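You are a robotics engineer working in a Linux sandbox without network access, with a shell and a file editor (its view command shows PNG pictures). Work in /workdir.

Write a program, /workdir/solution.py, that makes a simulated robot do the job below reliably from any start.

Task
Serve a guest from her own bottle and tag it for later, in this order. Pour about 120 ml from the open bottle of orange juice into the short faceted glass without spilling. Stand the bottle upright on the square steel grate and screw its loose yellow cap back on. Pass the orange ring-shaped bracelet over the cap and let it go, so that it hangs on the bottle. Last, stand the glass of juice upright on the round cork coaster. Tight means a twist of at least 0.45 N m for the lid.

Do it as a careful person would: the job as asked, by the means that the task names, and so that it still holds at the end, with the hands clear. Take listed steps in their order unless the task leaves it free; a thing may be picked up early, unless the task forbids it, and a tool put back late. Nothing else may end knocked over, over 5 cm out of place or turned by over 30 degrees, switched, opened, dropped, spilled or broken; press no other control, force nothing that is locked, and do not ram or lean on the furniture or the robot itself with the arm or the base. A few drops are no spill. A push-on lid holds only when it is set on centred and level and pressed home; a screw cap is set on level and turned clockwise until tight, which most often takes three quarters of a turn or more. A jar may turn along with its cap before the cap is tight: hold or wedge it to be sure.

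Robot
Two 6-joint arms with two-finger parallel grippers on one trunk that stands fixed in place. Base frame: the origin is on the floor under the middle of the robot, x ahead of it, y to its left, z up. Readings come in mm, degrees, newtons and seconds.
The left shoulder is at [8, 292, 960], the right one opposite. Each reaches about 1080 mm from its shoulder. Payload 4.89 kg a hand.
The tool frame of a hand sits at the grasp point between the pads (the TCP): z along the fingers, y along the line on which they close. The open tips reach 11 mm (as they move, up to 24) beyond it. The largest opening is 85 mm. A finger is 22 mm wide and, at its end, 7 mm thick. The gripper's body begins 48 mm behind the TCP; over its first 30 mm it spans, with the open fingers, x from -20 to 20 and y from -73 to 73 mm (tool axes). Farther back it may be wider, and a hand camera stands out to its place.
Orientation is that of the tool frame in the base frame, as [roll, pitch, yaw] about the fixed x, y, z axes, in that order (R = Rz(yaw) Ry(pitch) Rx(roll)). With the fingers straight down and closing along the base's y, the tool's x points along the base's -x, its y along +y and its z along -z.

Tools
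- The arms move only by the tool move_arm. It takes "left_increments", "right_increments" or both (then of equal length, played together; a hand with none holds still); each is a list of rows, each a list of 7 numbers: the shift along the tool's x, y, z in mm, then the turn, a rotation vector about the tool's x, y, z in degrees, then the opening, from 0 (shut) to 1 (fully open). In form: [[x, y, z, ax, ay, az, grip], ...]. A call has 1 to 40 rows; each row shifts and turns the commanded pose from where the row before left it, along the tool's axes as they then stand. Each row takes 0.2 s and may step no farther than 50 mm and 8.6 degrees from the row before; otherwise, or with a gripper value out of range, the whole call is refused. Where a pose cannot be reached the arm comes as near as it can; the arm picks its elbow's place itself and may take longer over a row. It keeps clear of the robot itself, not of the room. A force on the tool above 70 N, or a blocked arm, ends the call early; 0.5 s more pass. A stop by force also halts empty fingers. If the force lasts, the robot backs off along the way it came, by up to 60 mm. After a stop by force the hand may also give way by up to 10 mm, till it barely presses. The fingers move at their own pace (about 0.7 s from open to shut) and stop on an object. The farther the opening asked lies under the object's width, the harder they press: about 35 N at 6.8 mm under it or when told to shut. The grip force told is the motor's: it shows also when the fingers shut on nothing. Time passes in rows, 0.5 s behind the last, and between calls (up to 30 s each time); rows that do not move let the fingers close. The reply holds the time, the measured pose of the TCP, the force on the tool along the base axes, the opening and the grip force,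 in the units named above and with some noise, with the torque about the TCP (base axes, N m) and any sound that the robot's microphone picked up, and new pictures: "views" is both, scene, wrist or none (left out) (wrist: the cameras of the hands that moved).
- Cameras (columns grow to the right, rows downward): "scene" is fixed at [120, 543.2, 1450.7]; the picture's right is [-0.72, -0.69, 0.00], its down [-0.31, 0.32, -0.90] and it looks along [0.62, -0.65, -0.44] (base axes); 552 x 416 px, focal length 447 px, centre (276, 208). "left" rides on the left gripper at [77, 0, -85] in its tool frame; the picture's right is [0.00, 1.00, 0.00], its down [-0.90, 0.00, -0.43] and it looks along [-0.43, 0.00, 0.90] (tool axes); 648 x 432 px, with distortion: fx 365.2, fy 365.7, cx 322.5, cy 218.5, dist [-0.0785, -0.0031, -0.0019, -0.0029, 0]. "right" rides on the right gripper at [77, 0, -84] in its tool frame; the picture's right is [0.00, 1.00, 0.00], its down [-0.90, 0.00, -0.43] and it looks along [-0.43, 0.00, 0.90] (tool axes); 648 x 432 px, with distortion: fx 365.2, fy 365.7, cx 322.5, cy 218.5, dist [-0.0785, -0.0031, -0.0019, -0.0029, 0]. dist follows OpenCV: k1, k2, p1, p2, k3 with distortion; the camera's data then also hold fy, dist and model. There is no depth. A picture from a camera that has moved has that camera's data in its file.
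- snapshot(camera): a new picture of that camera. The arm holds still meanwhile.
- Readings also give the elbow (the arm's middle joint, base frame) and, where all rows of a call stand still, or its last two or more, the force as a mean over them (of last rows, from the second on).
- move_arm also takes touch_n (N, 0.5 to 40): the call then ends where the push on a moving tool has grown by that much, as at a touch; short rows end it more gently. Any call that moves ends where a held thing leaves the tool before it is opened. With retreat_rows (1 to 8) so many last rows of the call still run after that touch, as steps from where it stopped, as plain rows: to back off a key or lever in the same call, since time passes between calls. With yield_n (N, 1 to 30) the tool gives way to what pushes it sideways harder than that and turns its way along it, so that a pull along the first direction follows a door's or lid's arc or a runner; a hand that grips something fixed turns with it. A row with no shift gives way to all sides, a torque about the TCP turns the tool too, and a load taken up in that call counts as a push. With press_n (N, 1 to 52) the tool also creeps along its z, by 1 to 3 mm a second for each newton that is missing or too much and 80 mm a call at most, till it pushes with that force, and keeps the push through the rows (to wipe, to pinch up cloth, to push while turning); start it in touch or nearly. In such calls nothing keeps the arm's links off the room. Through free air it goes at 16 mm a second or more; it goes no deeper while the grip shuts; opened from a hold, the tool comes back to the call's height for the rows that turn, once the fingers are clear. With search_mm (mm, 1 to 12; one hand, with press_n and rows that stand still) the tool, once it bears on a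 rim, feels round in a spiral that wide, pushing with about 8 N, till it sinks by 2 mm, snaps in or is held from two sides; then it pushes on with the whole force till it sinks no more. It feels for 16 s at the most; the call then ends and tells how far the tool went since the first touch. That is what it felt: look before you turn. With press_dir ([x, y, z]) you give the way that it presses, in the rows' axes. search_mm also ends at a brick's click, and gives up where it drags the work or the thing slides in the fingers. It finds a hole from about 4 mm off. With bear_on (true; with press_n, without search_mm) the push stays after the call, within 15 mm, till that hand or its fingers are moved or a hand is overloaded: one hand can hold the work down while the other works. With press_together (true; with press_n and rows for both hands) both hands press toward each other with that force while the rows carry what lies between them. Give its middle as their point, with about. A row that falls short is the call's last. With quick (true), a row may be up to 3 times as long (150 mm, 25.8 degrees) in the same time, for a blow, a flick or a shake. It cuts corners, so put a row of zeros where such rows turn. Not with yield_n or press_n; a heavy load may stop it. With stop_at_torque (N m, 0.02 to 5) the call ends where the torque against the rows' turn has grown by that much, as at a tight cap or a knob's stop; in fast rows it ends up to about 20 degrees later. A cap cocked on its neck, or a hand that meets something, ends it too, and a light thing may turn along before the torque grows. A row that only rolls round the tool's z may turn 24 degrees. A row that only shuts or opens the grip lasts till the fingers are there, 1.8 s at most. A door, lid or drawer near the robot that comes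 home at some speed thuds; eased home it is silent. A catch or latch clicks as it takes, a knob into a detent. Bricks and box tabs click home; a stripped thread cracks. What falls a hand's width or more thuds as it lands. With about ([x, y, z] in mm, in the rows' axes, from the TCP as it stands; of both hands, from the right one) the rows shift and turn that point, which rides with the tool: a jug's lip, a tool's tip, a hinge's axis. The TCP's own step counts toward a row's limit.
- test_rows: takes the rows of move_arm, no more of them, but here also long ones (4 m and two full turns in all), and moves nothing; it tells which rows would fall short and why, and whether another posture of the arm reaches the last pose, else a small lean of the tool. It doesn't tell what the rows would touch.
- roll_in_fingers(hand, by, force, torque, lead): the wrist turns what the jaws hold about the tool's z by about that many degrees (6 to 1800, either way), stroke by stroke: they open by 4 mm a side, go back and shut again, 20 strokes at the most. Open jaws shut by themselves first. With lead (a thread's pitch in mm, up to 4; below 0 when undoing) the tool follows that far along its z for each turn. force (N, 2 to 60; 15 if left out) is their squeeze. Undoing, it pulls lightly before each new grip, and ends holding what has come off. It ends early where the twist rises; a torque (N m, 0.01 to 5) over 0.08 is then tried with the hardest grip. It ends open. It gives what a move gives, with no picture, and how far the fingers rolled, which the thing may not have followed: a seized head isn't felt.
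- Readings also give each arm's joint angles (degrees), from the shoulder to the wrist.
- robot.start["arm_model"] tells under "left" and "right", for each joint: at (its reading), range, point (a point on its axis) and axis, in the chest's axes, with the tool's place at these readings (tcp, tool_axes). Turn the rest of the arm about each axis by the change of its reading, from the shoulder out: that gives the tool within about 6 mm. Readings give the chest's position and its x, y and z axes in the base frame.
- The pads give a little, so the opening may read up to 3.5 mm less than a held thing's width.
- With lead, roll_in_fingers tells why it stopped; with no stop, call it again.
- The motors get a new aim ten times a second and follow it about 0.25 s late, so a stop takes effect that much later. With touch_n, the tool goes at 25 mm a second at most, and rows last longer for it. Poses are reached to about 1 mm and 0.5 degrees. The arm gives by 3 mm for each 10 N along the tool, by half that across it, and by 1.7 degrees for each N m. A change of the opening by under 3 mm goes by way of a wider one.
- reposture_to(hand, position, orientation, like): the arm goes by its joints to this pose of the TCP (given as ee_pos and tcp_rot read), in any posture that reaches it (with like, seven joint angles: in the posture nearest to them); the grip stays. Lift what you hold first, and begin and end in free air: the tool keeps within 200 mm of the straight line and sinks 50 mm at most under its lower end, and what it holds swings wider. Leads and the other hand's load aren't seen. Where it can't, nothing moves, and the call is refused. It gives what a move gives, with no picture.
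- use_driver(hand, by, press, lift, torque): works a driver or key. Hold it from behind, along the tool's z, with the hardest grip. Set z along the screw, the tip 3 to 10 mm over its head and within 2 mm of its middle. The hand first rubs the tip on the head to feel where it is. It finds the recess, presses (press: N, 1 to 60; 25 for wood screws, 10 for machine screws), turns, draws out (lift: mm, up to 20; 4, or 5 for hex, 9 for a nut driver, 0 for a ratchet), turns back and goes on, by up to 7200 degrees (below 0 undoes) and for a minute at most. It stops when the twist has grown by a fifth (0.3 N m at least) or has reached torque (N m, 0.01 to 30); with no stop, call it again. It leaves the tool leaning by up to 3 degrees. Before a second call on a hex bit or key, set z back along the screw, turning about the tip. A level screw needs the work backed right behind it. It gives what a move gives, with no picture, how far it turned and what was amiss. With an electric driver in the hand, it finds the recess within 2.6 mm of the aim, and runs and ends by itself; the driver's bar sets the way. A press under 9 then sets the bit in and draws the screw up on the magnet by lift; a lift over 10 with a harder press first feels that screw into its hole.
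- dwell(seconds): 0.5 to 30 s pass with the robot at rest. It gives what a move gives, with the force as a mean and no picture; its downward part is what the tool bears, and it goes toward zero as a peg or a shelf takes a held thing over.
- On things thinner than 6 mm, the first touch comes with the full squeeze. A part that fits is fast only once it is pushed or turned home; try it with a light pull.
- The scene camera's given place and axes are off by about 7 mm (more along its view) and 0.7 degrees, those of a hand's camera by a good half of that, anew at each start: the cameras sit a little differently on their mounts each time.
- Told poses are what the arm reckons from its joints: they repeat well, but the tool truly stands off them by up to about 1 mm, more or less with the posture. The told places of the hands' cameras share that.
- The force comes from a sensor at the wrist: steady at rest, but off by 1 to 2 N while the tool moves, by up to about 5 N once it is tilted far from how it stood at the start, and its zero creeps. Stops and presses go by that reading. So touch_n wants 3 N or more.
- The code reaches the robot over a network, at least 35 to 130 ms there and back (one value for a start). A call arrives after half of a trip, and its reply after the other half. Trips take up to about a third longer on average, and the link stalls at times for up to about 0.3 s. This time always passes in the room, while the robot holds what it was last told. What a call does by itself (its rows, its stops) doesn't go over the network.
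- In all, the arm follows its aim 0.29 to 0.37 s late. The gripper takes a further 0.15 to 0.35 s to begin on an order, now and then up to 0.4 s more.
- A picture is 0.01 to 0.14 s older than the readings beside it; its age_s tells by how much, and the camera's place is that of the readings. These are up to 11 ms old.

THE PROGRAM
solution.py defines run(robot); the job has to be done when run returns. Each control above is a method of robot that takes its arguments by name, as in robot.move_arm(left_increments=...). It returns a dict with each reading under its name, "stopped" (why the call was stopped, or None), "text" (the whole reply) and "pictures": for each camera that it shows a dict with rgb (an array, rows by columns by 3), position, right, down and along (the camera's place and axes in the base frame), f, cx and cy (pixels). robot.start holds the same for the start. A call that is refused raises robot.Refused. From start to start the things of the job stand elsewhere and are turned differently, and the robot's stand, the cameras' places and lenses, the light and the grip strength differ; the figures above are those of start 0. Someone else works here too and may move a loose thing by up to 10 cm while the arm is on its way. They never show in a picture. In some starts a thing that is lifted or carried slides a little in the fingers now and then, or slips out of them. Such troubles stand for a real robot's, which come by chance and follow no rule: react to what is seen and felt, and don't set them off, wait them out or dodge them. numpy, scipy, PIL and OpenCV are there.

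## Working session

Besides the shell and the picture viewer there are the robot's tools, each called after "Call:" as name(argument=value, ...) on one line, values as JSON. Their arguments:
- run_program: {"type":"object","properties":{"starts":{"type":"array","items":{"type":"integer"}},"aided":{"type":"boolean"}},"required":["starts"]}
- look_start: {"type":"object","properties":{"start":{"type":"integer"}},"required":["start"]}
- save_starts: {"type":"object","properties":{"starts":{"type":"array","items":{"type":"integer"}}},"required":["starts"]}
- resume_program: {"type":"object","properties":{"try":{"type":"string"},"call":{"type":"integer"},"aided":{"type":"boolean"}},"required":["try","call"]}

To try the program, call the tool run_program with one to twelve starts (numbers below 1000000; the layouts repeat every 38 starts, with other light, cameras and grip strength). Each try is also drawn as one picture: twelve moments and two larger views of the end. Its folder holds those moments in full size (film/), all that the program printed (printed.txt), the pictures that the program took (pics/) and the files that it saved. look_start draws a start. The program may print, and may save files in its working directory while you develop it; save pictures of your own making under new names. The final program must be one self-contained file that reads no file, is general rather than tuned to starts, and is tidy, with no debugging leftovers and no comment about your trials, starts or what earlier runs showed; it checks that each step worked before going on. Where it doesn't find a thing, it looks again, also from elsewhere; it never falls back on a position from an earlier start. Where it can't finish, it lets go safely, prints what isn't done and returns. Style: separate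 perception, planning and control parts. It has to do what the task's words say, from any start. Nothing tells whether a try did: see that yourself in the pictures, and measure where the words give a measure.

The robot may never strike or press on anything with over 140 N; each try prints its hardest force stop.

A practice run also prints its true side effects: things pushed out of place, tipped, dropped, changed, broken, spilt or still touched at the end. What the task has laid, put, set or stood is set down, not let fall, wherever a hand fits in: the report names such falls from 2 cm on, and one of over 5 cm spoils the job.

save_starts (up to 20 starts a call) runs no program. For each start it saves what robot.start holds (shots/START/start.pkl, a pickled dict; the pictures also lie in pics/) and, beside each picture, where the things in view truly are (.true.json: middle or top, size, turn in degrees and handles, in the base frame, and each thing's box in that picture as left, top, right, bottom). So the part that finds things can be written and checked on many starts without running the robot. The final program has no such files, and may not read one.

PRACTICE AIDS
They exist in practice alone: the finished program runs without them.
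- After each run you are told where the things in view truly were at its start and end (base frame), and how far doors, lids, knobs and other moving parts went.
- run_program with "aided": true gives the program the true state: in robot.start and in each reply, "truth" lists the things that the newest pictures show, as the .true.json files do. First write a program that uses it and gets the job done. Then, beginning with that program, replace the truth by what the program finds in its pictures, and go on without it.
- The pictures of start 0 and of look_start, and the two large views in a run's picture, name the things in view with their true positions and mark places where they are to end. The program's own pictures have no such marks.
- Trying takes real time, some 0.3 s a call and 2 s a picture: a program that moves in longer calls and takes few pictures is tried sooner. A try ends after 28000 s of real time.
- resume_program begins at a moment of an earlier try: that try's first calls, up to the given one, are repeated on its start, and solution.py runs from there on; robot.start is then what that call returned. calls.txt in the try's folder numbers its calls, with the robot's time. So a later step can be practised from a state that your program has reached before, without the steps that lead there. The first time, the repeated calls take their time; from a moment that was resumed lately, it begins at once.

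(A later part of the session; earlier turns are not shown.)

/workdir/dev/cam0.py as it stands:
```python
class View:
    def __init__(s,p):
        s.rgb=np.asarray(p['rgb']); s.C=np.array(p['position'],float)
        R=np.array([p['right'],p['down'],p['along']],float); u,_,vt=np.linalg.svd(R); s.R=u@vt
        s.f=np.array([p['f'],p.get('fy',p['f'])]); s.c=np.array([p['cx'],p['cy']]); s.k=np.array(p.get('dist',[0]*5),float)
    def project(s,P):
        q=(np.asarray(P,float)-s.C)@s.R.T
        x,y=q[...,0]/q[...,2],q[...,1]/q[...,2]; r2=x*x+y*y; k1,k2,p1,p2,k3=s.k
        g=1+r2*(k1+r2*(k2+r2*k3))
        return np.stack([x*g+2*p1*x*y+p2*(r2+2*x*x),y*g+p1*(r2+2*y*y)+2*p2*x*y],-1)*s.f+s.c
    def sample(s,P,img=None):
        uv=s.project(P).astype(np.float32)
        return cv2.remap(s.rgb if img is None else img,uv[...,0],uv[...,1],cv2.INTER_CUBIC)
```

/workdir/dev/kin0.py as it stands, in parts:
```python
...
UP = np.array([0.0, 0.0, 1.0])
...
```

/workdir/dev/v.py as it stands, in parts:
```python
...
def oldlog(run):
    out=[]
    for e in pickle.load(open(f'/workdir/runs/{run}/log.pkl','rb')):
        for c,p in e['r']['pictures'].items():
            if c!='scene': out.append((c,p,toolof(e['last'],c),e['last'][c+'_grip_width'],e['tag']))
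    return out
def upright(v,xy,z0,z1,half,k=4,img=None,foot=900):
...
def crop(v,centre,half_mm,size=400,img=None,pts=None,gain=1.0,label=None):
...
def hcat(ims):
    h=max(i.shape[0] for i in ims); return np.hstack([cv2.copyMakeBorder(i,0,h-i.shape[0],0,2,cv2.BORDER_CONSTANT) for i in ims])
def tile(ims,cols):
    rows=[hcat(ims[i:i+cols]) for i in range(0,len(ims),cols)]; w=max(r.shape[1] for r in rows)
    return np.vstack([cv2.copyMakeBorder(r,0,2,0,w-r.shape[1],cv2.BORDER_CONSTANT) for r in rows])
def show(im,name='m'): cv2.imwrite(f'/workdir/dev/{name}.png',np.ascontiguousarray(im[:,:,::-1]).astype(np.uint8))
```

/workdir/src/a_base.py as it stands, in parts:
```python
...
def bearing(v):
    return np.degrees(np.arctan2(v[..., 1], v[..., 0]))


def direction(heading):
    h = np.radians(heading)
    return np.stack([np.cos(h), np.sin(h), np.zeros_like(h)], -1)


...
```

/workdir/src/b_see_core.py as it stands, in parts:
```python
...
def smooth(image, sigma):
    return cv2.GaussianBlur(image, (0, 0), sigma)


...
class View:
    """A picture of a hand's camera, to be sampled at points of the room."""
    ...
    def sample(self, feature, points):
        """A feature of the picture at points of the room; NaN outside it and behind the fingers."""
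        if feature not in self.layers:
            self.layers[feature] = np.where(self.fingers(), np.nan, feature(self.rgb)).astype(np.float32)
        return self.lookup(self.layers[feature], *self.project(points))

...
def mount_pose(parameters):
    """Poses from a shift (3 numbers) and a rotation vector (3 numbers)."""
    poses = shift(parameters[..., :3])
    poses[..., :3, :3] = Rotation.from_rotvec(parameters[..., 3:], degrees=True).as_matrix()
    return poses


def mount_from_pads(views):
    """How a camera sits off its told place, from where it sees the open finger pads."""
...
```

```bash
cd /workdir; cat src/d_plan_tasks.py; cat dev/v.py; cat dev/t6.py
```

```text
# A way to hold a thing: the wrist posture, the tool's pose in the thing's frame, the opening
# before the fingers close, and a cost that ranks it.
Grip = namedtuple("Grip", "flipped tool opening cost")
# A grip used by one arm from one heading.
Grasp = namedtuple("Grasp", "cost side grip heading")
Pour = namedtuple("Pour", "cost grasp heading sense watch")
Screw = namedtuple("Screw", "cost side grip first last")
NO_GRASP = Grasp(np.inf, None, None, None)

HEADINGS = np.arange(-180.0, 180.0, 5.0)
WIDTH = {"bottle": 73.5, "glass": 73.0, "cap": 41.0, "ring": 64.0}
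CAMERA_IN_TOOL = np.array([77.0, 0.0, -84.0])
LIFT = 30.0                         # how far a thing is raised before it is carried


def side_grip(dip, height, back, cost, flipped=True):
    return Grip(flipped, tool_pose(dip, flipped, -back, height), FULL_OPENING, cost)


def top_grip(name, dip, camera_up, cost):
    """A grip on a flat thing with the lowest corner of the pads just clear of the counter."""
    tip, sin, cos = tip_reach(WIDTH[name]), math.sin(math.radians(dip)), math.cos(math.radians(dip))
    ahead = 11 * sin - tip * cos - 11 * (dip - 45) / 45
    tool = tool_pose(dip, camera_up, ahead, 2 + tip * sin + 11 * cos)
    return Grip(False, tool, min(FULL_OPENING, WIDTH[name] + 24), cost)


LEVEL_GRIPS = [side_grip(0, 95, 0, 0.0), side_grip(0, 95, 6, 1.0)]
GRIPS = {
    "bottle": LEVEL_GRIPS + [side_grip(22, 105, 7, 2.0, flipped=False)],
    "glass": [side_grip(16, 41, 5, 0.0), side_grip(12, 44, 5, 0.5), side_grip(8, 47, 6, 1.2)],
    "cap": [top_grip("cap", 90, False, 0.0), top_grip("cap", 75, False, 1.0), top_grip("cap", 60, False, 2.0),
            top_grip("cap", 45, True, 4.0)],
    "ring": [top_grip("ring", 90, False, 0.0), top_grip("ring", 75, False, 0.5), top_grip("ring", 60, False, 1.0),
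             top_grip("ring", 48, True, 2.0), top_grip("ring", 38, True, 3.0)],
}


def approach(name, tool):
    """Tool poses in the thing's frame, from where the hand has a good look up to the grip."""
    if HEIGHT[name] < 20:
        steps = [(0, 0, 75), (0, 0, 35), (0, 0, 0)]
    else:
        steps = [(-125, 0, 50 if name == "bottle" else 35), (-75, 0, 0), (-35, 0, 0), (0, 0, 0)]
    return shift(steps) @ tool


def handling_cost(room, side, name, grip, foot, headings):
    """For each heading, the cost of taking the thing from this spot or leaving it there."""
    frames = frame(foot, headings)[:, None]
    under = [n for n in ("grate", "coaster") if n in room.places and foot[2] > TABLE + 3
             and gap(room.places[n].foot, foot) < RADIUS[n]]
    empty = Stance(side, grip.flipped, grip.opening, None)
    loaded = Stance(side, grip.flipped, WIDTH[name], Load(name, grip.tool))
    room = room.without(name)
    cost = grip.cost + room.without(*under).cost(empty, frames @ approach(name, grip.tool))
    possible = np.isfinite(cost)
    cost[possible] += 0.3 * room.cost(loaded, frames[possible] @ shift(LIFT * UP) @ grip.tool)
    return cost


def plan_grasp(room, side, name, grip):
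    """The best heading to take a thing from: the bottle by its flats, the bracelet beside its chip."""
    place = room.places[name]
    if name == "bottle":
        skew = np.repeat([0.0, -5.0, 5.0, -10.0, 10.0], 4)
        headings, extra = wrap(place.yaw + np.tile([0, 90, 180, 270], 5) + skew), np.abs(skew) / 4
    elif name == "ring":
        headings, extra = HEADINGS, np.maximum(0, np.abs(wrap(HEADINGS - place.yaw, 180)) - 40) / 15
    else:
        headings, extra = HEADINGS, 0.0
    return cheapest(room, side, grip, place.foot, headings,
                    handling_cost(room, side, name, grip, place.foot, headings) + extra)


def plan_setting_down(room, side, name, grip, foot, extra=0.0):
    return cheapest(room, side, grip, foot, HEADINGS, handling_cost(room, side, name, grip, foot, HEADINGS) + extra)


def cheapest(room, side, grip, foot, headings, costs):
    """The grasp of least cost; among equals, the one that points most nearly away from the shoulder."""
    costs = costs + np.abs(wrap(headings - bearing(foot - room.models[side].base))) / 300
    best = int(np.argmin(costs))
    return Grasp(costs[best], side, grip, headings[best])


def least(plans):
    return min(plans, key=lambda plan: plan.cost, default=NO_GRASP)


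def plan_move(room, name, foot, sides=SIDES):
    """The grasp with which one arm takes a thing and also gets it to the foot point."""
    def both_ends(side, grip):
        grasp = plan_grasp(room, side, name, grip)
        if not np.isfinite(grasp.cost):
            return NO_GRASP
        return grasp._replace(cost=grasp.cost + plan_setting_down(room, side, name, grip, foot).cost)

    return least(both_ends(side, grip) for side in sides for grip in GRIPS[name])


def free_spots(room, name, count=24):
    """Clear spots among the things, hence on the counter, roomy and central ones first."""
    feet = np.array([p.foot[:2] for p in room.places.values()])
    walls = ConvexHull(feet, qhull_options="QJ").equations
    spots = np.array(list(itertools.product(np.arange(520.0, 1000.0, 30.0), np.arange(-360.0, 361.0, 30.0))))
    spots = spots[(spots @ walls[:, :2].T + walls[:, 2]).max(1) < 40]
    space = np.min([np.linalg.norm(spots - p.foot[:2], axis=1) - RADIUS[n] - RADIUS[name]
                    for n, p in room.places.items() if n != name], axis=0)
    rank = np.linalg.norm(spots - (820, 0), axis=1) - 2 * np.minimum(space, 90)
    chosen = []
    for spot in spots[space > 20][np.argsort(rank[space > 20])]:
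        if len(chosen) < count and all(gap(spot, c) > 50 for c in chosen):
            chosen.append(np.append(spot, TABLE))
    return chosen


def plan_relay(room, name, judge, good_enough=4.0):
    """A spot to move a thing to so that the next step, which `judge` prices, becomes possible."""
    best_cost, best_spot = np.inf, None
    for tried, spot in enumerate(free_spots(room, name)):
        move = plan_move(room, name, spot)
        if move.cost < best_cost:
            heading = plan_setting_down(room, move.side, name, move.grip, spot).heading
            after = judge(room.having(name, Place(spot, heading)))
            if move.cost + after < best_cost:
                best_cost, best_spot = move.cost + after, spot
            if after < good_enough / 2:
                break
        if best_spot is not None and tried >= 7:
            break
    return best_cost, best_spot


def pouring_frames(glass, heading, sense, tilts):
    """Poses of the bottle as it tips sideways (sense +1: to the left of the heading) over the glass."""
    tilts = np.asarray(tilts, float)
    rad = np.radians(tilts)
    clear = LIFT + BOTTLE_MOUTH * np.cos(rad) + (37 - MOUTH_RADIUS) * np.sin(rad)
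    back = np.interp(tilts, (0, 30, 55, 65), (110, 65, 20, 10))
    lip = np.stack([0 * tilts, -sense * back, np.maximum(clear, HEIGHT["glass"] + 32)], -1)
    tipped = shift(lip) @ spin((1, 0, 0), -sense * tilts) @ shift((0, -sense * MOUTH_RADIUS, -BOTTLE_MOUTH))
    return frame(glass, np.asarray(heading)[..., None]) @ tipped


def plan_tipping(room, side, grip):
    """Cost, heading and sense of the pour for an arm that holds the bottle, and the watcher's pose."""
    glass = room.places["glass"].foot
    room = room.without("bottle")
    pourer = Stance(side, True, WIDTH["bottle"], Load("bottle", grip.tool))
    watcher = Stance(other(side), True, FULL_OPENING, None)
    headings = np.arange(-90.0, 91.0, 10.0)
    ways = [(heading, sense) for sense in (1, -1) for heading in headings]
    poses = np.concatenate([pouring_frames(glass, headings, sense, (0, 20, 40, 60, 72, 90)) for sense in (1, -1)])
    poses = poses @ grip.tool
    costs = room.cost(pourer, poses)
    stands = [tool_pose(0, True, -back, 110) for back in (160, 210, 270)]
    posts = np.concatenate([frame(glass, headings) @ stand for stand in stands])
    best = Pour(np.inf, None, None, None, None)
    for i in np.argsort(costs)[:8]:
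        if costs[i] >= best.cost:
            break
        heading, sense = ways[i]
        slant = np.abs(np.cos(np.radians(np.tile(headings, 3) - heading - 90 * sense)))
        watch = room.beside(pourer, poses[i]).cost(watcher, posts[:, None]) / 2
        watch += slant ** 2 + np.repeat((0.0, 0.6, 1.5), len(headings))
        if costs[i] + watch.min() < best.cost:
            best = Pour(costs[i] + watch.min(), None, heading, sense, posts[watch.argmin()])
    return best


def top_of(room, name):
    return room.places[name].foot + HEIGHT[name] * UP


def plan_pour(room):
    """The whole pour with the things where they stand, up to the bottle's place on the grate."""
    def with_arm(side):
        grasp = least(plan_grasp(room, side, "bottle", grip) for grip in LEVEL_GRIPS)
        if not np.isfinite(grasp.cost):
            return NO_GRASP
        pour = plan_tipping(room, side, grasp.grip)
        standing = plan_setting_down(room, side, "bottle", grasp.grip, top_of(room, "grate"))
        return pour._replace(cost=pour.cost + grasp.cost + min(standing.cost, 6.0) / 2, grasp=grasp)

    return least(with_arm(side) for side in SIDES)


def plan_strokes(room, side, grip, tool):
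    """The widest clockwise sweep of headings in which a hand can turn the cap on the bottle."""
    seat = room.places["bottle"].foot + CAP_SEAT * UP
    ways = frame(seat, HEADINGS)[:, None] @ shift([(0, 0, 0), (0, 0, 25)]) @ tool
    free = room.without("bottle", "cap").cost(Stance(side, False, grip.opening, None), ways) < 4.5
    roll = room.models[side].solve(ways[:, 0], False)[0][:, 5]
    first, steps = None, 0
    for i in np.flatnonzero(free):
        n = 0
        while n < 60 and free[i - n - 1] and abs(roll[i - n - 1] - roll[i - n]) < 30:
            n += 1
        if n > steps:
            first, steps = HEADINGS[i], n
    if steps < 7:
        return Screw(np.inf, side, grip, None, None)
    return Screw(grip.cost + 30 / steps, side, grip, first, first - 5.0 * steps)


def plan_holding(room, side):
    return least(plan_grasp(room, side, "bottle", grip) for grip in LEVEL_GRIPS)


def plan_capping(room):
    """The grasp that picks the cap up, priced with the holding and turning that follow."""
    def with_grip(side, grip, hold):
        held = frame(room.places["bottle"].foot, hold.heading) @ hold.grip.tool
        screw = plan_strokes(room.beside(Stance(hold.side, True, WIDTH["bottle"], None), held), side, grip, grip.tool)
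        if not np.isfinite(screw.cost):
            return NO_GRASP
        grasp = plan_grasp(room, side, "cap", grip)
        return grasp._replace(cost=grasp.cost + screw.cost + hold.cost / 2)

    holds = {side: plan_holding(room.without("cap"), other(side)) for side in SIDES}
    return least(with_grip(side, grip, hold) for side, hold in holds.items() if np.isfinite(hold.cost)
                 for grip in GRIPS["cap"])


def plan_hanging(room, side, grip, tool):
    """The heading at which a hand lowers the bracelet over the cap."""
    seat = room.places["bottle"].foot + RING_SEAT * UP
    ways = frame(seat, HEADINGS)[:, None] @ shift([(0, 0, 0), (0, 0, 45), (0, 0, 90)]) @ tool
    costs = room.without("bottle", "ring").cost(Stance(side, False, grip.opening, None), ways)
    return cheapest(room, side, grip, seat, HEADINGS, costs)


def plan_tagging(room):
    """The grasp that picks the bracelet up, priced with hanging it on the bottle."""
    def with_grip(side, grip):
        grasp = plan_grasp(room, side, "ring", grip)
        if not np.isfinite(grasp.cost):
            return NO_GRASP
        return grasp._replace(cost=grasp.cost + plan_hanging(room, side, grip, grip.tool).cost)

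    return least(with_grip(side, grip) for side in SIDES for grip in GRIPS["ring"])


def plan_look(room, stance, now, target, pitch, distance):
    """Tool poses, best first, from which the hand's camera sees a point about as asked."""
    headings, poses, extra = np.arange(-180.0, 180.0, 15.0), [], []
    for steeper, farther in itertools.product((0, -10, 10, -20), (1.0, 1.25, 0.85, 1.55)):
        tool = tool_pose(pitch + steeper + (-21 if stance.flipped else 21), stance.flipped)
        sight = direction(0.0) * math.cos(math.radians(pitch + steeper)) - UP * math.sin(math.radians(pitch + steeper))
        tool[:3, 3] = -distance * farther * sight - tool[:3, :3] @ CAMERA_IN_TOOL
        poses.append(frame(target, headings) @ tool)
        extra += [abs(steeper) / 12 + abs(math.log(farther)) * 5] * len(headings)
    poses = np.concatenate(poses)
    costs = room.cost(stance, poses[:, None]) + extra + np.linalg.norm(poses[:, :3, 3] - now[:3, 3], axis=1) / 600
    costs += np.abs(wrap(np.tile(headings, 16) - bearing(target - room.models[stance.side].base))) / 90
    bottle = room.places.get("bottle")
    if bottle and gap(bottle.foot, target) > 60:
        cameras = transform(poses, CAMERA_IN_TOOL[None])
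        rays = target + np.linspace(0, 1, 16)[:, None] * (cameras - target)
        near = np.linalg.norm(rays[..., :2] - bottle.foot[:2], axis=-1) < 75
        costs += 4 * (near & (rays[..., 2] < bottle.foot[2] + 260)).any(1)
    order = np.argsort(costs)
    return poses[order[np.isfinite(costs[order])]]


def rest_pose(side, flipped):
    """High and close to the shoulder, clear of all things and of the other arm."""
    y = 1 if side == "left" else -1
    if flipped:
        return frame((590, 400 * y, 1260), 0.0) @ tool_pose(25, True)
    return frame((420, 370 * y, 1260), 0.0) @ tool_pose(90, False)


import pickle,json,sys,glob,time,warnings
for f in ('a_base','b_see_core'): exec(open(f'/workdir/src/{f}.py').read())
np.set_printoptions(precision=2,suppress=True,linewidth=200)
def toolof(r,c):
    T=shift(r[c+'_ee_pos']); T[:3,:3]=Rotation.from_euler('xyz',r[c+'_tcp_rot'],degrees=True).as_matrix(); return T
def oldlog(run):
    out=[]
    for e in pickle.load(open(f'/workdir/runs/{run}/log.pkl','rb')):
        for c,p in e['r']['pictures'].items():
            if c!='scene': out.append((c,p,toolof(e['last'],c),e['last'][c+'_grip_width'],e['tag']))
    return out
def upright(v,xy,z0,z1,half,k=4,img=None,foot=900):
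    d=unit(np.r_[np.array(xy[:2])-v.eye[:2],0]); r=np.cross(d,UP)
    a,z=np.meshgrid(np.arange(-half,half,1/k),np.arange(z1,z0,-1/k))
    u,w=v.project(np.r_[xy[:2],foot]+a[...,None]*r+z[...,None]*UP)
    im=cv2.remap((v.rgb if img is None else img).astype(np.uint8),u.astype(np.float32),w.astype(np.float32),cv2.INTER_CUBIC)
    for zz in range(int(z0),int(z1)):
        if zz%10==0:
            y=int((z1-zz)*k); cv2.line(im,(0,y),(12,y),(255,255,255)); cv2.putText(im,str(zz),(14,y+3),0,0.35,(255,255,0))
    for aa in range(-half,half):
        if aa%10==0: x=int((aa+half)*k); cv2.line(im,(x,0),(x,10),(255,255,255)); cv2.line(im,(x,im.shape[0]-10),(x,im.shape[0]),(255,255,255))
    return im
def crop(v,centre,half_mm,size=400,img=None,pts=None,gain=1.0,label=None):
    u,w=v.project(np.asarray(centre,float)); h=half_mm/v.pixel_size(np.asarray(centre,float)); k=size/2/h
    A=np.array([[k,0,size/2-k*u],[0,k,size/2-k*w]],float)
    im=cv2.warpAffine(np.clip((v.rgb if img is None else img)*gain,0,255).astype(np.uint8),A,(size,size),flags=cv2.INTER_CUBIC)
    if pts is not None:
        pu,pw=v.project(pts.reshape(-1,3))
        for a,b in zip(pu,pw):
            if np.isfinite(a+b): cv2.circle(im,(int((a*k+A[0,2])*16),int((b*k+A[1,2])*16)),14,(0,255,0),-1,cv2.LINE_AA,4)
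    if label: cv2.putText(im,str(label),(3,12),0,0.4,(255,255,0))
    return im
def stretch(im,g=9):
    f=(im[...,0]+im[...,1])/2; f=f-cv2.GaussianBlur(f,(0,0),6); return np.repeat(np.clip(128+f*g,0,255)[...,None],3,2)
def hcat(ims):
    h=max(i.shape[0] for i in ims); return np.hstack([cv2.copyMakeBorder(i,0,h-i.shape[0],0,2,cv2.BORDER_CONSTANT) for i in ims])
def tile(ims,cols):
    rows=[hcat(ims[i:i+cols]) for i in range(0,len(ims),cols)]; w=max(r.shape[1] for r in rows)
    return np.vstack([cv2.copyMakeBorder(r,0,2,0,w-r.shape[1],cv2.BORDER_CONSTANT) for r in rows])
def show(im,name='m'): cv2.imwrite(f'/workdir/dev/{name}.png',np.ascontiguousarray(im[:,:,::-1]).astype(np.uint8))
import pickle,time,json,sys
for f in ('a_base','c_plan_core','d_plan_tasks'): exec(open(f'/workdir/src/{f}.py').read())
np.set_printoptions(precision=1,suppress=True,linewidth=200)
KEY={'bottle':'bottle','glass':'glass','grate':'grate','bracelet':'ring','coaster':'coaster','lid':'cap'}
def truth(s):
    T={}
    for c in ['scene','left','right']:
        for t in json.load(open(f'/workdir/shots/{s}/pics/000_{c}.true.json'))['things']: T[KEY[t['name'].split()[-1]]]=Place(np.array([*t['centre'][:2],900.]),t['yaw']+(90 if 'brace' in t['name'] else 0))
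    return T
exec(open('/workdir/dev/cam0.py').read())
def cap(d):
    v=View(d['pictures']['scene']); f=v.rgb.astype(float)+5
    x,y=np.meshgrid(np.arange(400,1000,2.),np.arange(-450,300,2.)); o=v.sample(np.stack([x,y,0*x+912],-1)).astype(np.float32)+5
    ye=(o[...,1]-o[...,2])/(o[...,1]+o[...,2]); sc=cv2.blur(ye,(13,13))-cv2.blur(ye,(41,41)); i=np.unravel_index(sc.argmax(),sc.shape)
    return Place(np.array([x[i],y[i],900.]),0)
def dip(g): return round(math.degrees(math.asin(-g.tool[2,2]))) if g else None
def S(g): return 'NONE' if not np.isfinite(g.cost) else '%s d%d h%d c%.1f'%(g.side[0],dip(g.grip),g.heading,g.cost)
if __name__=='__main__':
  for s in range(38):
    d=pickle.load(open(f'/workdir/shots/{s}/start.pkl','rb')); M={a:ArmModel(d,a) for a in SIDES}
    P=truth(s); P.setdefault('cap',cap(d)); R=Room(M,P); t=time.time()
    p=plan_pour(R); out='%2d pour %s'%(s,'NONE' if not np.isfinite(p.cost) else '%s | h%d s%d c%.1f'%(S(p.grasp),p.heading,p.sense,p.cost))
    if p.cost>4:
        c,spot=plan_relay(R,'glass',lambda r:plan_pour(r).cost); out+=' relay c%.1f %s'%(c,spot)
        if c+2<p.cost: R=R.having('glass',Place(spot,0)); p=plan_pour(R); out+=' -> '+S(p.grasp)
    best=least(plan_capping(R.having('bottle',Place(top_of(R,'grate'),y))) for y in (0,30,60))
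    R=R.having('bottle',Place(top_of(R,'grate'),0))
    out+=' || cap%s '%P['cap'].foot[:2].astype(int)+S(best)+' ring '+S(plan_tagging(R.without('cap')))+' glass '+S(plan_move(R.without('cap','ring'),'glass',top_of(R,'coaster')))
    print(out,'%.1fs'%(time.time()-t),flush=True)
```

```bash
cd /workdir; cat solution.py; cat runs/007_start2/printed.txt | tail -40; ls runs/007_start2 runs/007_start2/pics; cat dev/t7.py
```

```text
import math
import numpy as np
import cv2
from scipy.spatial.transform import Rotation

UP = np.array([0.0, 0.0, 1.0])

def unit(v):
    v = np.asarray(v, float)
    return v / np.linalg.norm(v)

def turn(axis, degrees):
    return cv2.Rodrigues(unit(axis) * math.radians(degrees))[0]

def pose(position, axes):
    T = np.eye(4); T[:3, :3] = axes; T[:3, 3] = position
    return T

def cross(a, b):
    return np.array([a[1]*b[2]-a[2]*b[1], a[2]*b[0]-a[0]*b[2], a[0]*b[1]-a[1]*b[0]])

def signed_angle(a, b, axis):
    return math.degrees(math.atan2(cross(a, b) @ axis, a @ b - (a @ axis) * (b @ axis)))

def tool_axes(heading, dip, camera_up):
    """heading: deg azimuth of fingers; dip: deg below horizontal"""
    h, d = math.radians(heading), math.radians(dip)
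    z = np.array([math.cos(h)*math.cos(d), math.sin(h)*math.cos(d), -math.sin(d)])
    y = np.array([-math.sin(h), math.cos(h), 0.0]) * (-1 if camera_up else 1)
    return np.column_stack([cross(y, z), y, z])

class ArmModel:
    def __init__(self, start, side):
        m = start['arm_model'][side]
        keep = [0, 1, 3, 4, 5, 6]
        origin = np.array(start['chest position'], float)
        self.q0 = np.array(m['at'])[keep]
        self.limits = np.array(m['range'])[keep]
        p = np.array(m['point'])[keep] + origin
        self.a = a = np.array([unit(m['axis'][i]) for i in keep])
        tcp = np.array(m['tcp']) + origin
        self.R0 = np.array(m['tool_axes']).T
        self.base = p[0]
        z = self.R0[:, 2]
        self.hand_length = (tcp - p[4]) @ z
        w = tcp - self.hand_length * z
        self.n0 = n = a[1]
        self.offset = (w - p[0]) @ n
        self.wrist_link = (w - p[4]) @ a[4]
        flat = lambda v: v - (v @ n) * n
        self.u0, self.f0 = flat(p[2] - p[1]), flat(p[3] - p[2])
        self.l1, self.l2 = np.linalg.norm(self.u0), np.linalg.norm(self.f0)
        self.along_n = (p[1:4] - p[0]) @ n
        self.side = np.sign(cross(n, UP) @ (w - p[0]))
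        self.w_sign = np.sign(cross(n, z) @ a[4])
    def solve(self, T, flipped):
        z = T[:3, 2]
        w = T[:3, 3] - self.hand_length * z
        d = w - self.base
        r = math.hypot(d[0], d[1])
        if r < abs(self.offset) + 30: return None
        ang = math.atan2(d[1], d[0]) + self.side * math.acos(self.offset / r)
        n = np.array([math.cos(ang), math.sin(ang), 0.0])
        c = cross(n, z); s = np.linalg.norm(c)
        if s < 1e-3: return None
        a4 = c / s * self.w_sign * (-1 if flipped else 1)
        p4 = w - self.wrist_link * a4
        v = p4 - self.base - self.offset * n
        L = np.linalg.norm(v)
        if L >= self.l1 + self.l2 or L < 100: return None
        e = v / L
        x = (self.l1**2 - self.l2**2 + L*L) / (2*L)
        perp = cross(n, e) * -self.side
        u = x * e + math.sqrt(max(self.l1**2 - x*x, 0)) * perp
        f = v - u
        a = self.a
        d0 = signed_angle(self.n0, n, a[0])
        R = turn(a[0], d0)
        d1 = signed_angle(R @ self.u0, u, R @ a[1]); R = R @ turn(a[1], d1)
        d2 = signed_angle(R @ self.f0, f, R @ a[2]); R = R @ turn(a[2], d2)
        d3 = signed_angle(R @ a[4], a4, R @ a[3]); R = R @ turn(a[3], d3)
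        d4 = signed_angle(R @ self.R0[:, 2], z, R @ a[4]); R = R @ turn(a[4], d4)
        d5 = signed_angle(R @ self.R0[:, 0], T[:3, 0], R @ a[5])
        q = self.q0 + [d0, d1, d2, d3, d4, d5]
        mid = self.limits.mean(1)
        q = (q - mid + 180) % 360 - 180 + mid
        return q, dict(elbow=self.base + u + self.along_n[1]*n, w1=self.base + v + self.along_n[2]*n, p4=p4, w=w)
import pickle, time
np.set_printoptions(precision=2,suppress=True,linewidth=200)
LOG=[]
class Rig:
    def __init__(s, robot):
        s.robot=robot; s.last=robot.start; s.truth={}; s.take(robot.start,'start')
        s.M={h:ArmModel(robot.start,h) for h in ('left','right')}
        s.grip={'left':1.0,'right':1.0}
    def take(s,r,tag=''):
        if 'left_ee_pos' in r: s.last=r
        for t in (r.get('truth') or []) if not isinstance(r.get('truth'),dict) else r['truth']['things']:
            s.truth[t['name'].split()[-1]]=t
        if r.get('pictures'):
            LOG.append(dict(tag=tag,r={k:v for k,v in r.items()},last={k:v for k,v in s.last.items() if k!='pictures'}))
        return r
    def T(s,h):
        return pose(s.last[h+'_ee_pos'],Rotation.from_euler('xyz',s.last[h+'_tcp_rot'],degrees=True).as_matrix())
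    def rows(s,h,goals,mm=45,deg=8):
        cur=s.T(h); rows=[]
        for G in goals:
            rv=Rotation.from_matrix(cur[:3,:3].T@G[:3,:3]).as_rotvec(degrees=True)
            d=G[:3,3]-cur[:3,3]
            n=max(1,math.ceil(max(np.linalg.norm(d)/mm,np.linalg.norm(rv)/deg)))
            R=cur[:3,:3]; dR=Rotation.from_rotvec(rv/n,degrees=True).as_matrix()
            for i in range(n):
                rows.append([*map(float,R.T@d/n),*map(float,rv/n),s.grip[h]]); R=R@dR
            cur=G
        return rows
    def go(s,h,*goals,mm=45,deg=8,**kw):
        rows=s.rows(h,goals,mm,deg)
        for i in range(0,len(rows),40):
            r=s.take(s.robot.move_arm(**{h+'_increments':rows[i:i+40]},**kw))
            if r['stopped']: print('stopped',r['stopped']); break
        T=s.T(h); G=goals[-1]
        e=T[:3,3]-G[:3,3]; ea=Rotation.from_matrix(T[:3,:3]@G[:3,:3].T).as_rotvec(degrees=True)
        if np.linalg.norm(e)>1.0 or np.linalg.norm(ea)>0.5: print('  err',h,e,ea)
        return r
    def hand(s,h,mm,n=1,**kw):
        s.grip[h]=min(1,max(0,mm/85))
        r=s.take(s.robot.move_arm(**{h+'_increments':[[0,0,0,0,0,0,s.grip[h]]]*n},**kw))
        print('hand',h,mm,r[h+'_grip_width'],r[h+'_grasp_force'],r['stopped'])
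        return r
    def snap(s,cam,tag=''):
        return s.take(s.robot.snapshot(camera=cam),tag)
    def posture(s,h,T,flipped):
        q=s.M[h].solve(T,flipped)[0]
        like=[float(x) for x in [q[0],q[1],0,*q[2:]]]
        r=s.take(s.robot.reposture_to(hand=h,position=[float(x) for x in T[:3,3]],orientation=[float(x) for x in Rotation.from_matrix(T[:3,:3]).as_euler('xyz',degrees=True)],like=like))
        print('posture',q,r[h+'_joint angles'],r['time'],r['stopped'])
        return r
    def ft(s,h): return np.array(s.last[h+'_ft_force']),np.array(s.last[h+'_torque'])
def save():
    pickle.dump(LOG,open('log.pkl','wb'))
def run(robot):
    try: main(robot)
    finally: save()
def tr(g,*names):
    g.snap('scene')
    for n in names:
        if n in g.truth: print('   ',n,{k:v for k,v in g.truth[n].items() if k not in('name',)})
def main(robot):
    g=Rig.__new__(Rig); g.robot=robot; g.last=robot.start; g.truth={}; g.grip={'left':0,'right':0}
    print(robot.start.keys())
    g.take(robot.dwell(seconds=0.5))
    g.M={h:ArmModel(robot.start,h) for h in ('left','right')}
    ring=np.array([773,-438,907.]); gr=np.array([719,-157,907.]); gl=np.array([946,-96,945.]); co=np.array([632,175,903.])
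    g.hand('right',70); print(g.ft('right'),g.ft('left'))
    T=g.T('right'); T[2,3]+=70
    g.go('right',T,pose([720,-300,1230],tool_axes(-70,90,False)),pose([700,-400,1150],tool_axes(-20,90,False)))
    g.hand('right',85)
    D=tool_axes(-20,90,False)
    g.go('right',pose(np.r_[ring[:2],1000],D)); g.snap('right')
    D=tool_axes(69,90,False)
    g.go('right',pose(np.r_[ring[:2],1000],D)); g.snap('right')
    g.go('right',pose(np.r_[ring[:2],922],D),mm=15); g.snap('right')
    for w in (68,64,60,56):
        g.hand('right',w); g.snap('right')
    g.hand('right',60)
    g.go('right',pose(np.r_[ring[:2],1220],D),pose(np.r_[gr[:2],1220],D)); g.snap('right')
    g.go('right',pose(np.r_[gr[:2],1175],D)); g.snap('right')
    g.go('right',pose(np.r_[gr[:2],1080],D),mm=3,touch_n=3); print(g.T('right')[:3,3],g.ft('right')); g.snap('right'); g.snap('left'); tr(g,'bracelet')
    g.hand('right',85); g.snap('right'); tr(g,'bracelet')
    g.go('right',pose(np.r_[gr[:2],1220],D)); g.snap('right')
    g.hand('left',85); T=g.T('left'); T[:3,3]-=T[:3,2]*120
    g.go('left',T); T=T.copy(); T[2,3]+=60; g.go('left',T); g.snap('left')
    g.go('right',pose([500,-400,1250],tool_axes(0,90,False)))
    A=tool_axes(-30,8,True); c=np.r_[gl[:2],948]-A[:,2]*3
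    g.go('left',pose([700,100,1150],tool_axes(-30,8,True)),pose(c-A[:,2]*110+UP*80,A),pose(c-A[:,2]*110,A)); g.snap('left')
    g.go('left',pose(c,A),mm=10); g.snap('left'); g.hand('left',0); g.snap('left'); print(g.T('left')[:3,3],g.ft('left')); tr(g,'glass')
    g.go('left',pose(c+UP*60,A),mm=10); g.snap('left'); print(g.T('left')[:3,3],g.ft('left')); tr(g,'glass')
    c=np.r_[co[:2],954]-A[:,2]*3
    g.go('left',pose([850,150,1020],A),pose(c+UP*50,A),pose(c+UP*8,A),mm=25); tr(g,'glass')
    g.go('left',pose(c-UP*8,A),mm=2,touch_n=4); print(g.T('left')[:3,3],g.ft('left'))
    g.hand('left',85)
    g.go('left',pose(c-A[:,2]*110,A),mm=15); g.snap('left'); tr(g,'glass','bracelet')
dict_keys(['stopped', 'text', 'time', 'left_ee_pos', 'left_tcp_rot', 'left_ft_force', 'left_torque', 'left_grip_width', 'left_grasp_force', 'left_joint angles', 'left_elbow', 'right_ee_pos', 'right_tcp_rot', 'right_ft_force', 'right_torque', 'right_grip_width', 'right_grasp_force', 'right_joint angles', 'right_elbow', "right joints allow a turn about the tool's z of", 'chest position', 'chest axes', 'truth', 'pictures', 'arm_model'])
hand right 70 69.9 0.0 None
(array([-0.5,  0. ,  0.4]), array([ 0.02, -0.05,  0.  ])) (array([4.1, 0.4, 1.1]), array([ 0.13,  0.12, -0.28]))
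  err right [-5.8  0.2 -2.6] [ 0.04  0.09 -1.4 ]
hand right 85 85.1 0.1 None
hand right 68 68.0 0.0 None
hand right 64 64.0 0.0 None
hand right 60 64.0 19.1 None
hand right 56 64.0 41.5 None
hand right 60 64.0 18.8 None
stopped stopped in row 21 (right hand): the force on the tool changed by as much as was asked; the commanded pose now lies on the row's line, as far along as the tool got
  err right [ 0.7  0.3 40.4] [-0.22 -0.02  0.1 ]
[ 719.7 -156.7 1120.4] (array([-0.7,  0.3,  0. ]), array([-0.03, -0.1 ,  0.  ]))
    bracelet {'centre': [719.0, -158.0, 1106.0], 'size': [64.0, 68.0, 14.0], 'yaw': 159.0, 'tilt': 2, 'foot_top_z': [1098.0, 1115.0]}
hand right 85 85.1 0.1 None
    bracelet {'centre': [720.0, -156.0, 1100.0], 'size': [64.0, 68.0, 14.0], 'yaw': 157.0, 'tilt': 3, 'foot_top_z': [1091.0, 1109.0]}
  err right [-1.7 -0.9 -0.3] [0.13 0.06 0.1 ]
hand left 85 85.1 0.0 None
  err left [-0.37 -0.69  1.05] [-0.    0.02  0.  ]
  err right [-0.9  0.8 -0.9] [-0.  -0.4 -0.4]
hand left 0 76.0 43.1 None
[944.2 -94.6 948.5] (array([ 1.8, -0.9,  1.4]), array([ 0.11,  0.18, -0.03]))
    glass {'centre': [948.0, -96.0, 945.0], 'size': [84.0, 82.0, 90.0], 'yaw': -13.0, 'tilt': 0, 'foot_top_z': [900.0, 990.0]}
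[ 943.3  -94.2 1008.1] (array([ 1.5, -0.7, -0.6]), array([ 0.16,  0.27, -0.04]))
    glass {'centre': [947.0, -95.0, 1005.0], 'size': [84.0, 82.0, 90.0], 'yaw': -13.0, 'tilt': 0, 'foot_top_z': [960.0, 1050.0]}
  err left [0.07 1.01 0.88] [ 0.08 -0.05 -0.21]
    glass {'centre': [634.0, 176.0, 960.0], 'size': [84.0, 82.0, 90.0], 'yaw': -13.0, 'tilt': 0, 'foot_top_z': [915.0, 1005.0]}
stopped stopped in row 7 (left hand): the force on the tool changed by as much as was asked; the commanded pose now lies on the row's line, as far along as the tool got
  err left [0.57 0.31 7.28] [ 0.04 -0.14 -0.31]
[630.  176.8 953.7] (array([ 1.7, -1. ,  2.2]), array([0.14, 0.19, 0.02]))
hand left 85 85.1 0.1 None
  err left [ 0.21 -0.15  0.47] [-0.34  0.07  0.42]
    glass {'centre': [634.0, 175.0, 951.0], 'size': [84.0, 82.0, 90.0], 'yaw': -13.0, 'tilt': 0, 'foot_top_z': [906.0, 996.0]}
    bracelet {'centre': [720.0, -156.0, 1100.0], 'size': [64.0, 68.0, 14.0], 'yaw': 157.0, 'tilt': 3, 'foot_top_z': [1091.0, 1109.0]}
runs/007_start2:
calls.txt
film
film.png
log.pkl
pics
printed.txt
solution.py

runs/007_start2/pics:
064_right.json
064_right.png
067_right.json
067_right.png
069_right.json
069_right.png
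071_right.json
071_right.png
074_right.json
074_right.png
076_right.json
076_right.png
078_right.json
078_right.png
082_right.json
082_right.png
084_right.json
084_right.png
087_right.json
087_right.png
088_left.json
088_left.png
089_scene.json
089_scene.png
091_right.json
091_right.png
092_scene.json
092_scene.png
094_right.json
094_right.png
098_left.json
098_left.png
102_left.json
102_left.png
105_left.json
105_left.png
107_left.json
107_left.png
108_scene.json
108_scene.png
110_left.json
110_left.png
111_scene.json
111_scene.png
113_scene.json
113_scene.png
117_left.json
117_left.png
118_scene.json
118_scene.png
from v import *
L=oldlog('004_start2')+oldlog('007_start2')
M={}
for c in SIDES:
    vs=[View(p,T,w) for cc,p,T,w,_ in L if cc==c and w>84.5]
    t=time.time(); M[c]=mount_from_pads(vs); print(c,len(vs),M[c],time.time()-t)
    for v in vs[:4]: print('    ',mount_from_pads([v]))
V=[View(p,T,w,mount_pose(M[c])) for c,p,T,w,_ in L if c=='left']
print([ (i,x[4]) for i,x in enumerate([x for x in L if x[0]=='left'])])
gl=np.array([946,-96,900.])
ims=[upright(V[1],gl,-25,115,55,img=stretch(V[1].rgb)),upright(V[14],gl,-25,115,55),upright(V[18],gl,-25,115,55)]
v=V[1]; m=v.rgb.copy(); m[v.fingers()]=m[v.fingers()]*0.5+[0,80,0]
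show(tile(ims+[m.astype(np.uint8)],3))
```

View /workdir/start0/pics/000_scene.png

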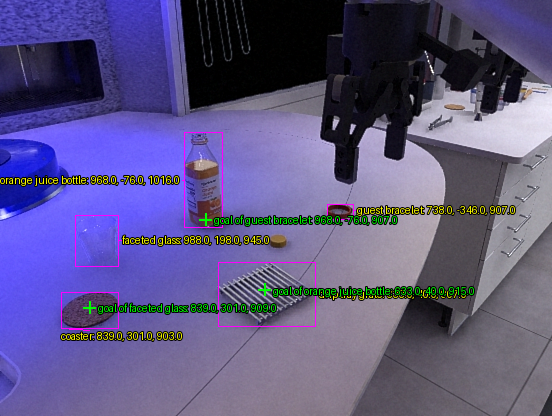

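View /workdir/start0/pics/000_right.png

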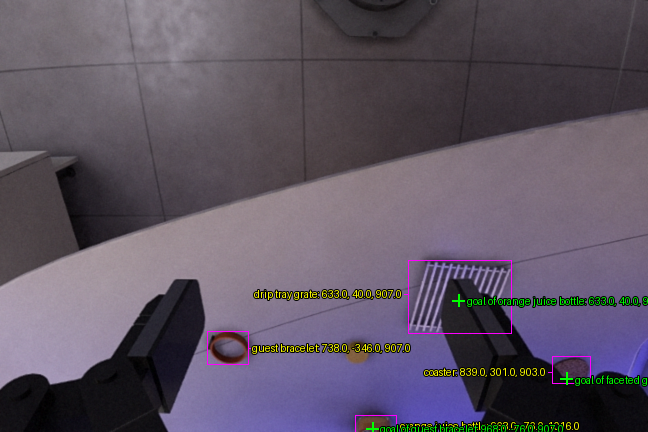

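```bash
cd /workdir/dev; cat > t8.py <<'E'
from v import *
L=oldlog('004_start2')+oldlog('007_start2')
M={c:mount_from_pads([View(p,T,w) for cc,p,T,w,_ in L if cc==c and w>84.5]) for c in SIDES}
V=[View(p,T,w,mount_pose(M[c])) for c,p,T,w,_ in L if c=='left']
gl=np.array([946,-96,900.])
print(V[1].eye, V[1].tool[:3,3])
ims=[crop(V[i],gl+[0,0,55],75,380,label=i) for i in (1,11,12,13,14,15,16,18)]
show(tile(ims,4))
E
python t8.py; cat ../runs/004_start2/calls.txt | tail -60 | cut -c1-150
```

```text
[ 777.34   64.43 1066.13] [840.4  10.5 990. ]
38 75.7 s dwell
39 78.3 s dwell
40 78.3 s snapshot
41 79.8 s move_arm
42 82.4 s dwell
43 84.9 s dwell
44 85.0 s snapshot
45 86.7 s move_arm
46 89.2 s dwell
47 91.8 s dwell
48 91.8 s snapshot
49 93.5 s move_arm
50 96.1 s dwell
51 98.6 s dwell
52 98.7 s snapshot
53 100.2 s move_arm
54 102.8 s dwell
55 105.3 s dwell
56 105.4 s snapshot
57 107.2 s move_arm
58 109.8 s dwell
59 112.3 s dwell
60 112.4 s snapshot
61 113.9 s move_arm
62 116.4 s dwell
63 119.0 s dwell
64 119.1 s snapshot
65 120.8 s move_arm
66 123.3 s dwell
67 125.9 s dwell
68 126.0 s snapshot
69 127.6 s move_arm
70 130.2 s dwell
71 132.8 s dwell
72 132.8 s snapshot
73 134.3 s move_arm
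74 136.9 s dwell
75 139.4 s dwell
76 139.5 s snapshot
77 141.2 s move_arm
78 143.7 s dwell
79 146.3 s dwell
80 146.3 s snapshot
81 147.8 s move_arm
82 150.4 s dwell
83 153.0 s dwell
84 153.0 s snapshot
85 154.7 s move_arm
86 157.2 s dwell
87 159.8 s dwell
88 159.9 s snapshot
89 159.9 s snapshot
90 160.0 s snapshot
91 166.7 s move_arm
92 169.2 s dwell
93 171.8 s dwell
94 174.4 s dwell
95 176.9 s dwell
96 177.0 s snapshot
97 177.1 s snapshot
```

View /workdir/dev/m.png

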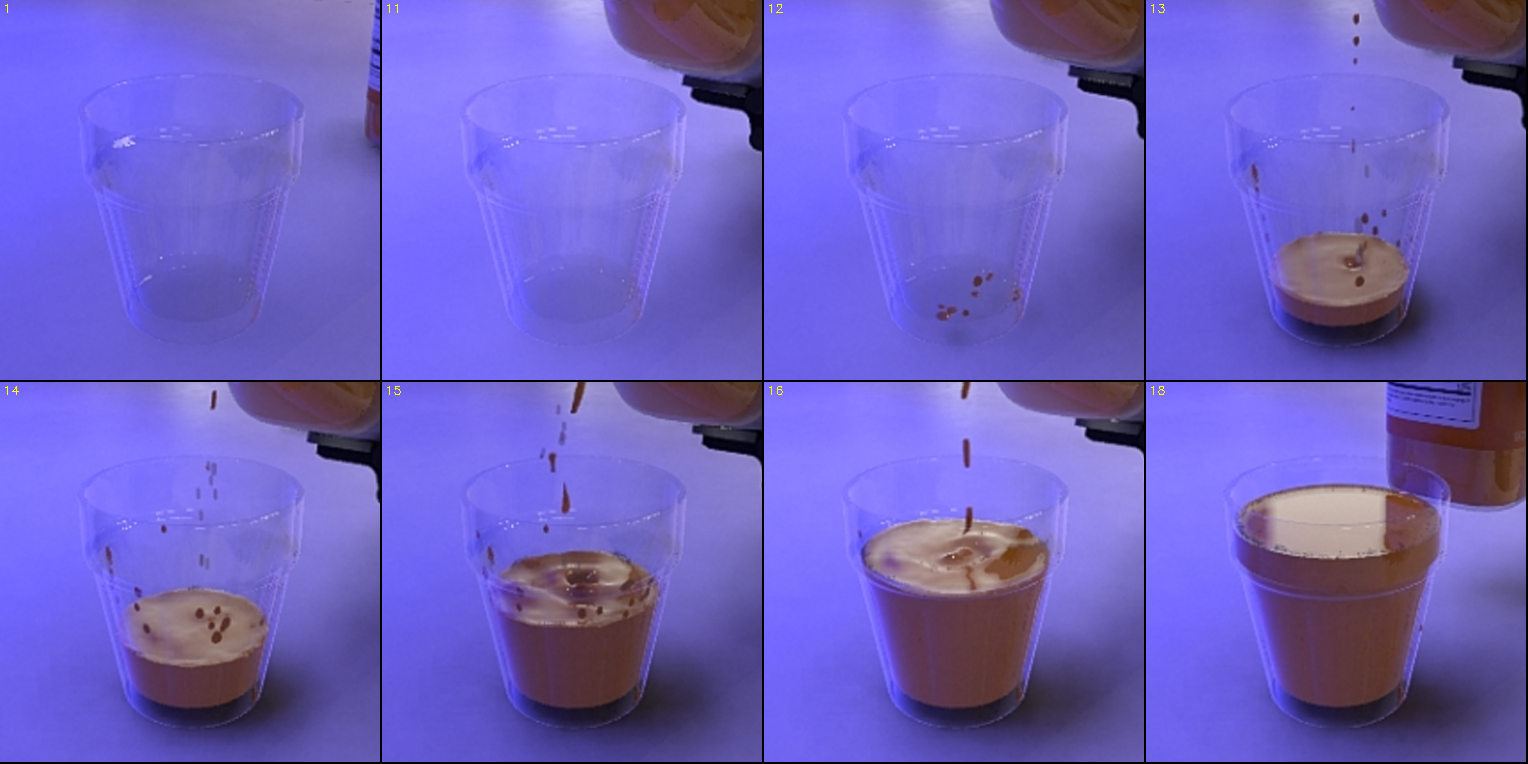

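```bash
cd /workdir/dev; cat > t8.py <<'E'
from v import *
from scipy.optimize import minimize
L=oldlog('004_start2')+oldlog('007_start2')
M={c:mount_from_pads([View(p,T,w) for cc,p,T,w,_ in L if cc==c and w>84.5]) for c in SIDES}
V=[View(p,T,w,mount_pose(M[c])) for c,p,T,w,_ in L if c=='left']
gl=np.array([946,-96,900.])
def red(rgb): return smooth(rgb[...,0]-rgb[...,2],0.5)
for i in (16,17,18):
    v=V[i]; d=v.eye-gl; D=np.hypot(*d[:2]); b=bearing(d)
    out=[]
    for z in range(12,76,4):
        row=[]
        for s in (-1,1):
            r=np.arange(20,48,0.05); sl=0.18 if z<57 else 0
            phi=np.degrees(np.arccos((r+sl*(d[2]-z))/D))
            p=gl+r[:,None]*direction(b+s*phi)+z*UP
            f=v.sample(red,p); g=-np.gradient(cv2.GaussianBlur(f[:,None],(1,0),0,sigmaY=6)[:,0]); row.append(r[g.argmax()])
        out.append((z,round(np.mean(row),1),round((row[0]-row[1])/2,1)))
    print(i,[tuple(map(float,o)) for o in out])
show(hcat([upright(V[i],gl,-20,115,55,k=6) for i in (15,18)]))
E
python t8.py
```

```text
16 [(12.0, 26.9, -1.7), (16.0, 27.4, -1.6), (20.0, 28.0, -1.7), (24.0, 28.6, -1.8), (28.0, 29.3, -1.9), (32.0, 29.7, -2.0), (36.0, 30.5, -1.9), (40.0, 30.9, -2.0), (44.0, 31.6, -2.1), (48.0, 32.3, -2.1), (52.0, 31.3, -4.0), (56.0, 31.0, -4.8), (60.0, 35.7, -1.1), (64.0, 36.0, -0.9), (68.0, 35.2, -0.4), (72.0, 30.8, 0.8)]
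17 [(12.0, 26.9, -1.6), (16.0, 27.4, -1.7), (20.0, 28.0, -1.8), (24.0, 28.7, -1.8), (28.0, 29.2, -1.8), (32.0, 29.7, -2.0), (36.0, 30.3, -1.9), (40.0, 30.8, -2.1), (44.0, 31.7, -1.9), (48.0, 32.2, -2.0), (52.0, 31.1, -4.2), (56.0, 34.3, -1.6), (60.0, 36.0, -1.0), (64.0, 38.2, -1.0), (68.0, 38.8, -1.1), (72.0, 38.1, -1.9)]
18 [(12.0, 26.8, -1.5), (16.0, 27.3, -1.5), (20.0, 27.9, -1.6), (24.0, 28.6, -1.7), (28.0, 29.1, -1.7), (32.0, 29.5, -1.9), (36.0, 30.3, -1.7), (40.0, 30.9, -2.0), (44.0, 31.4, -1.9), (48.0, 32.2, -1.9), (52.0, 31.0, -4.1), (56.0, 34.0, -1.6), (60.0, 35.7, -1.0), (64.0, 37.9, -0.9), (68.0, 38.3, -1.1), (72.0, 37.7, -1.8)]
```

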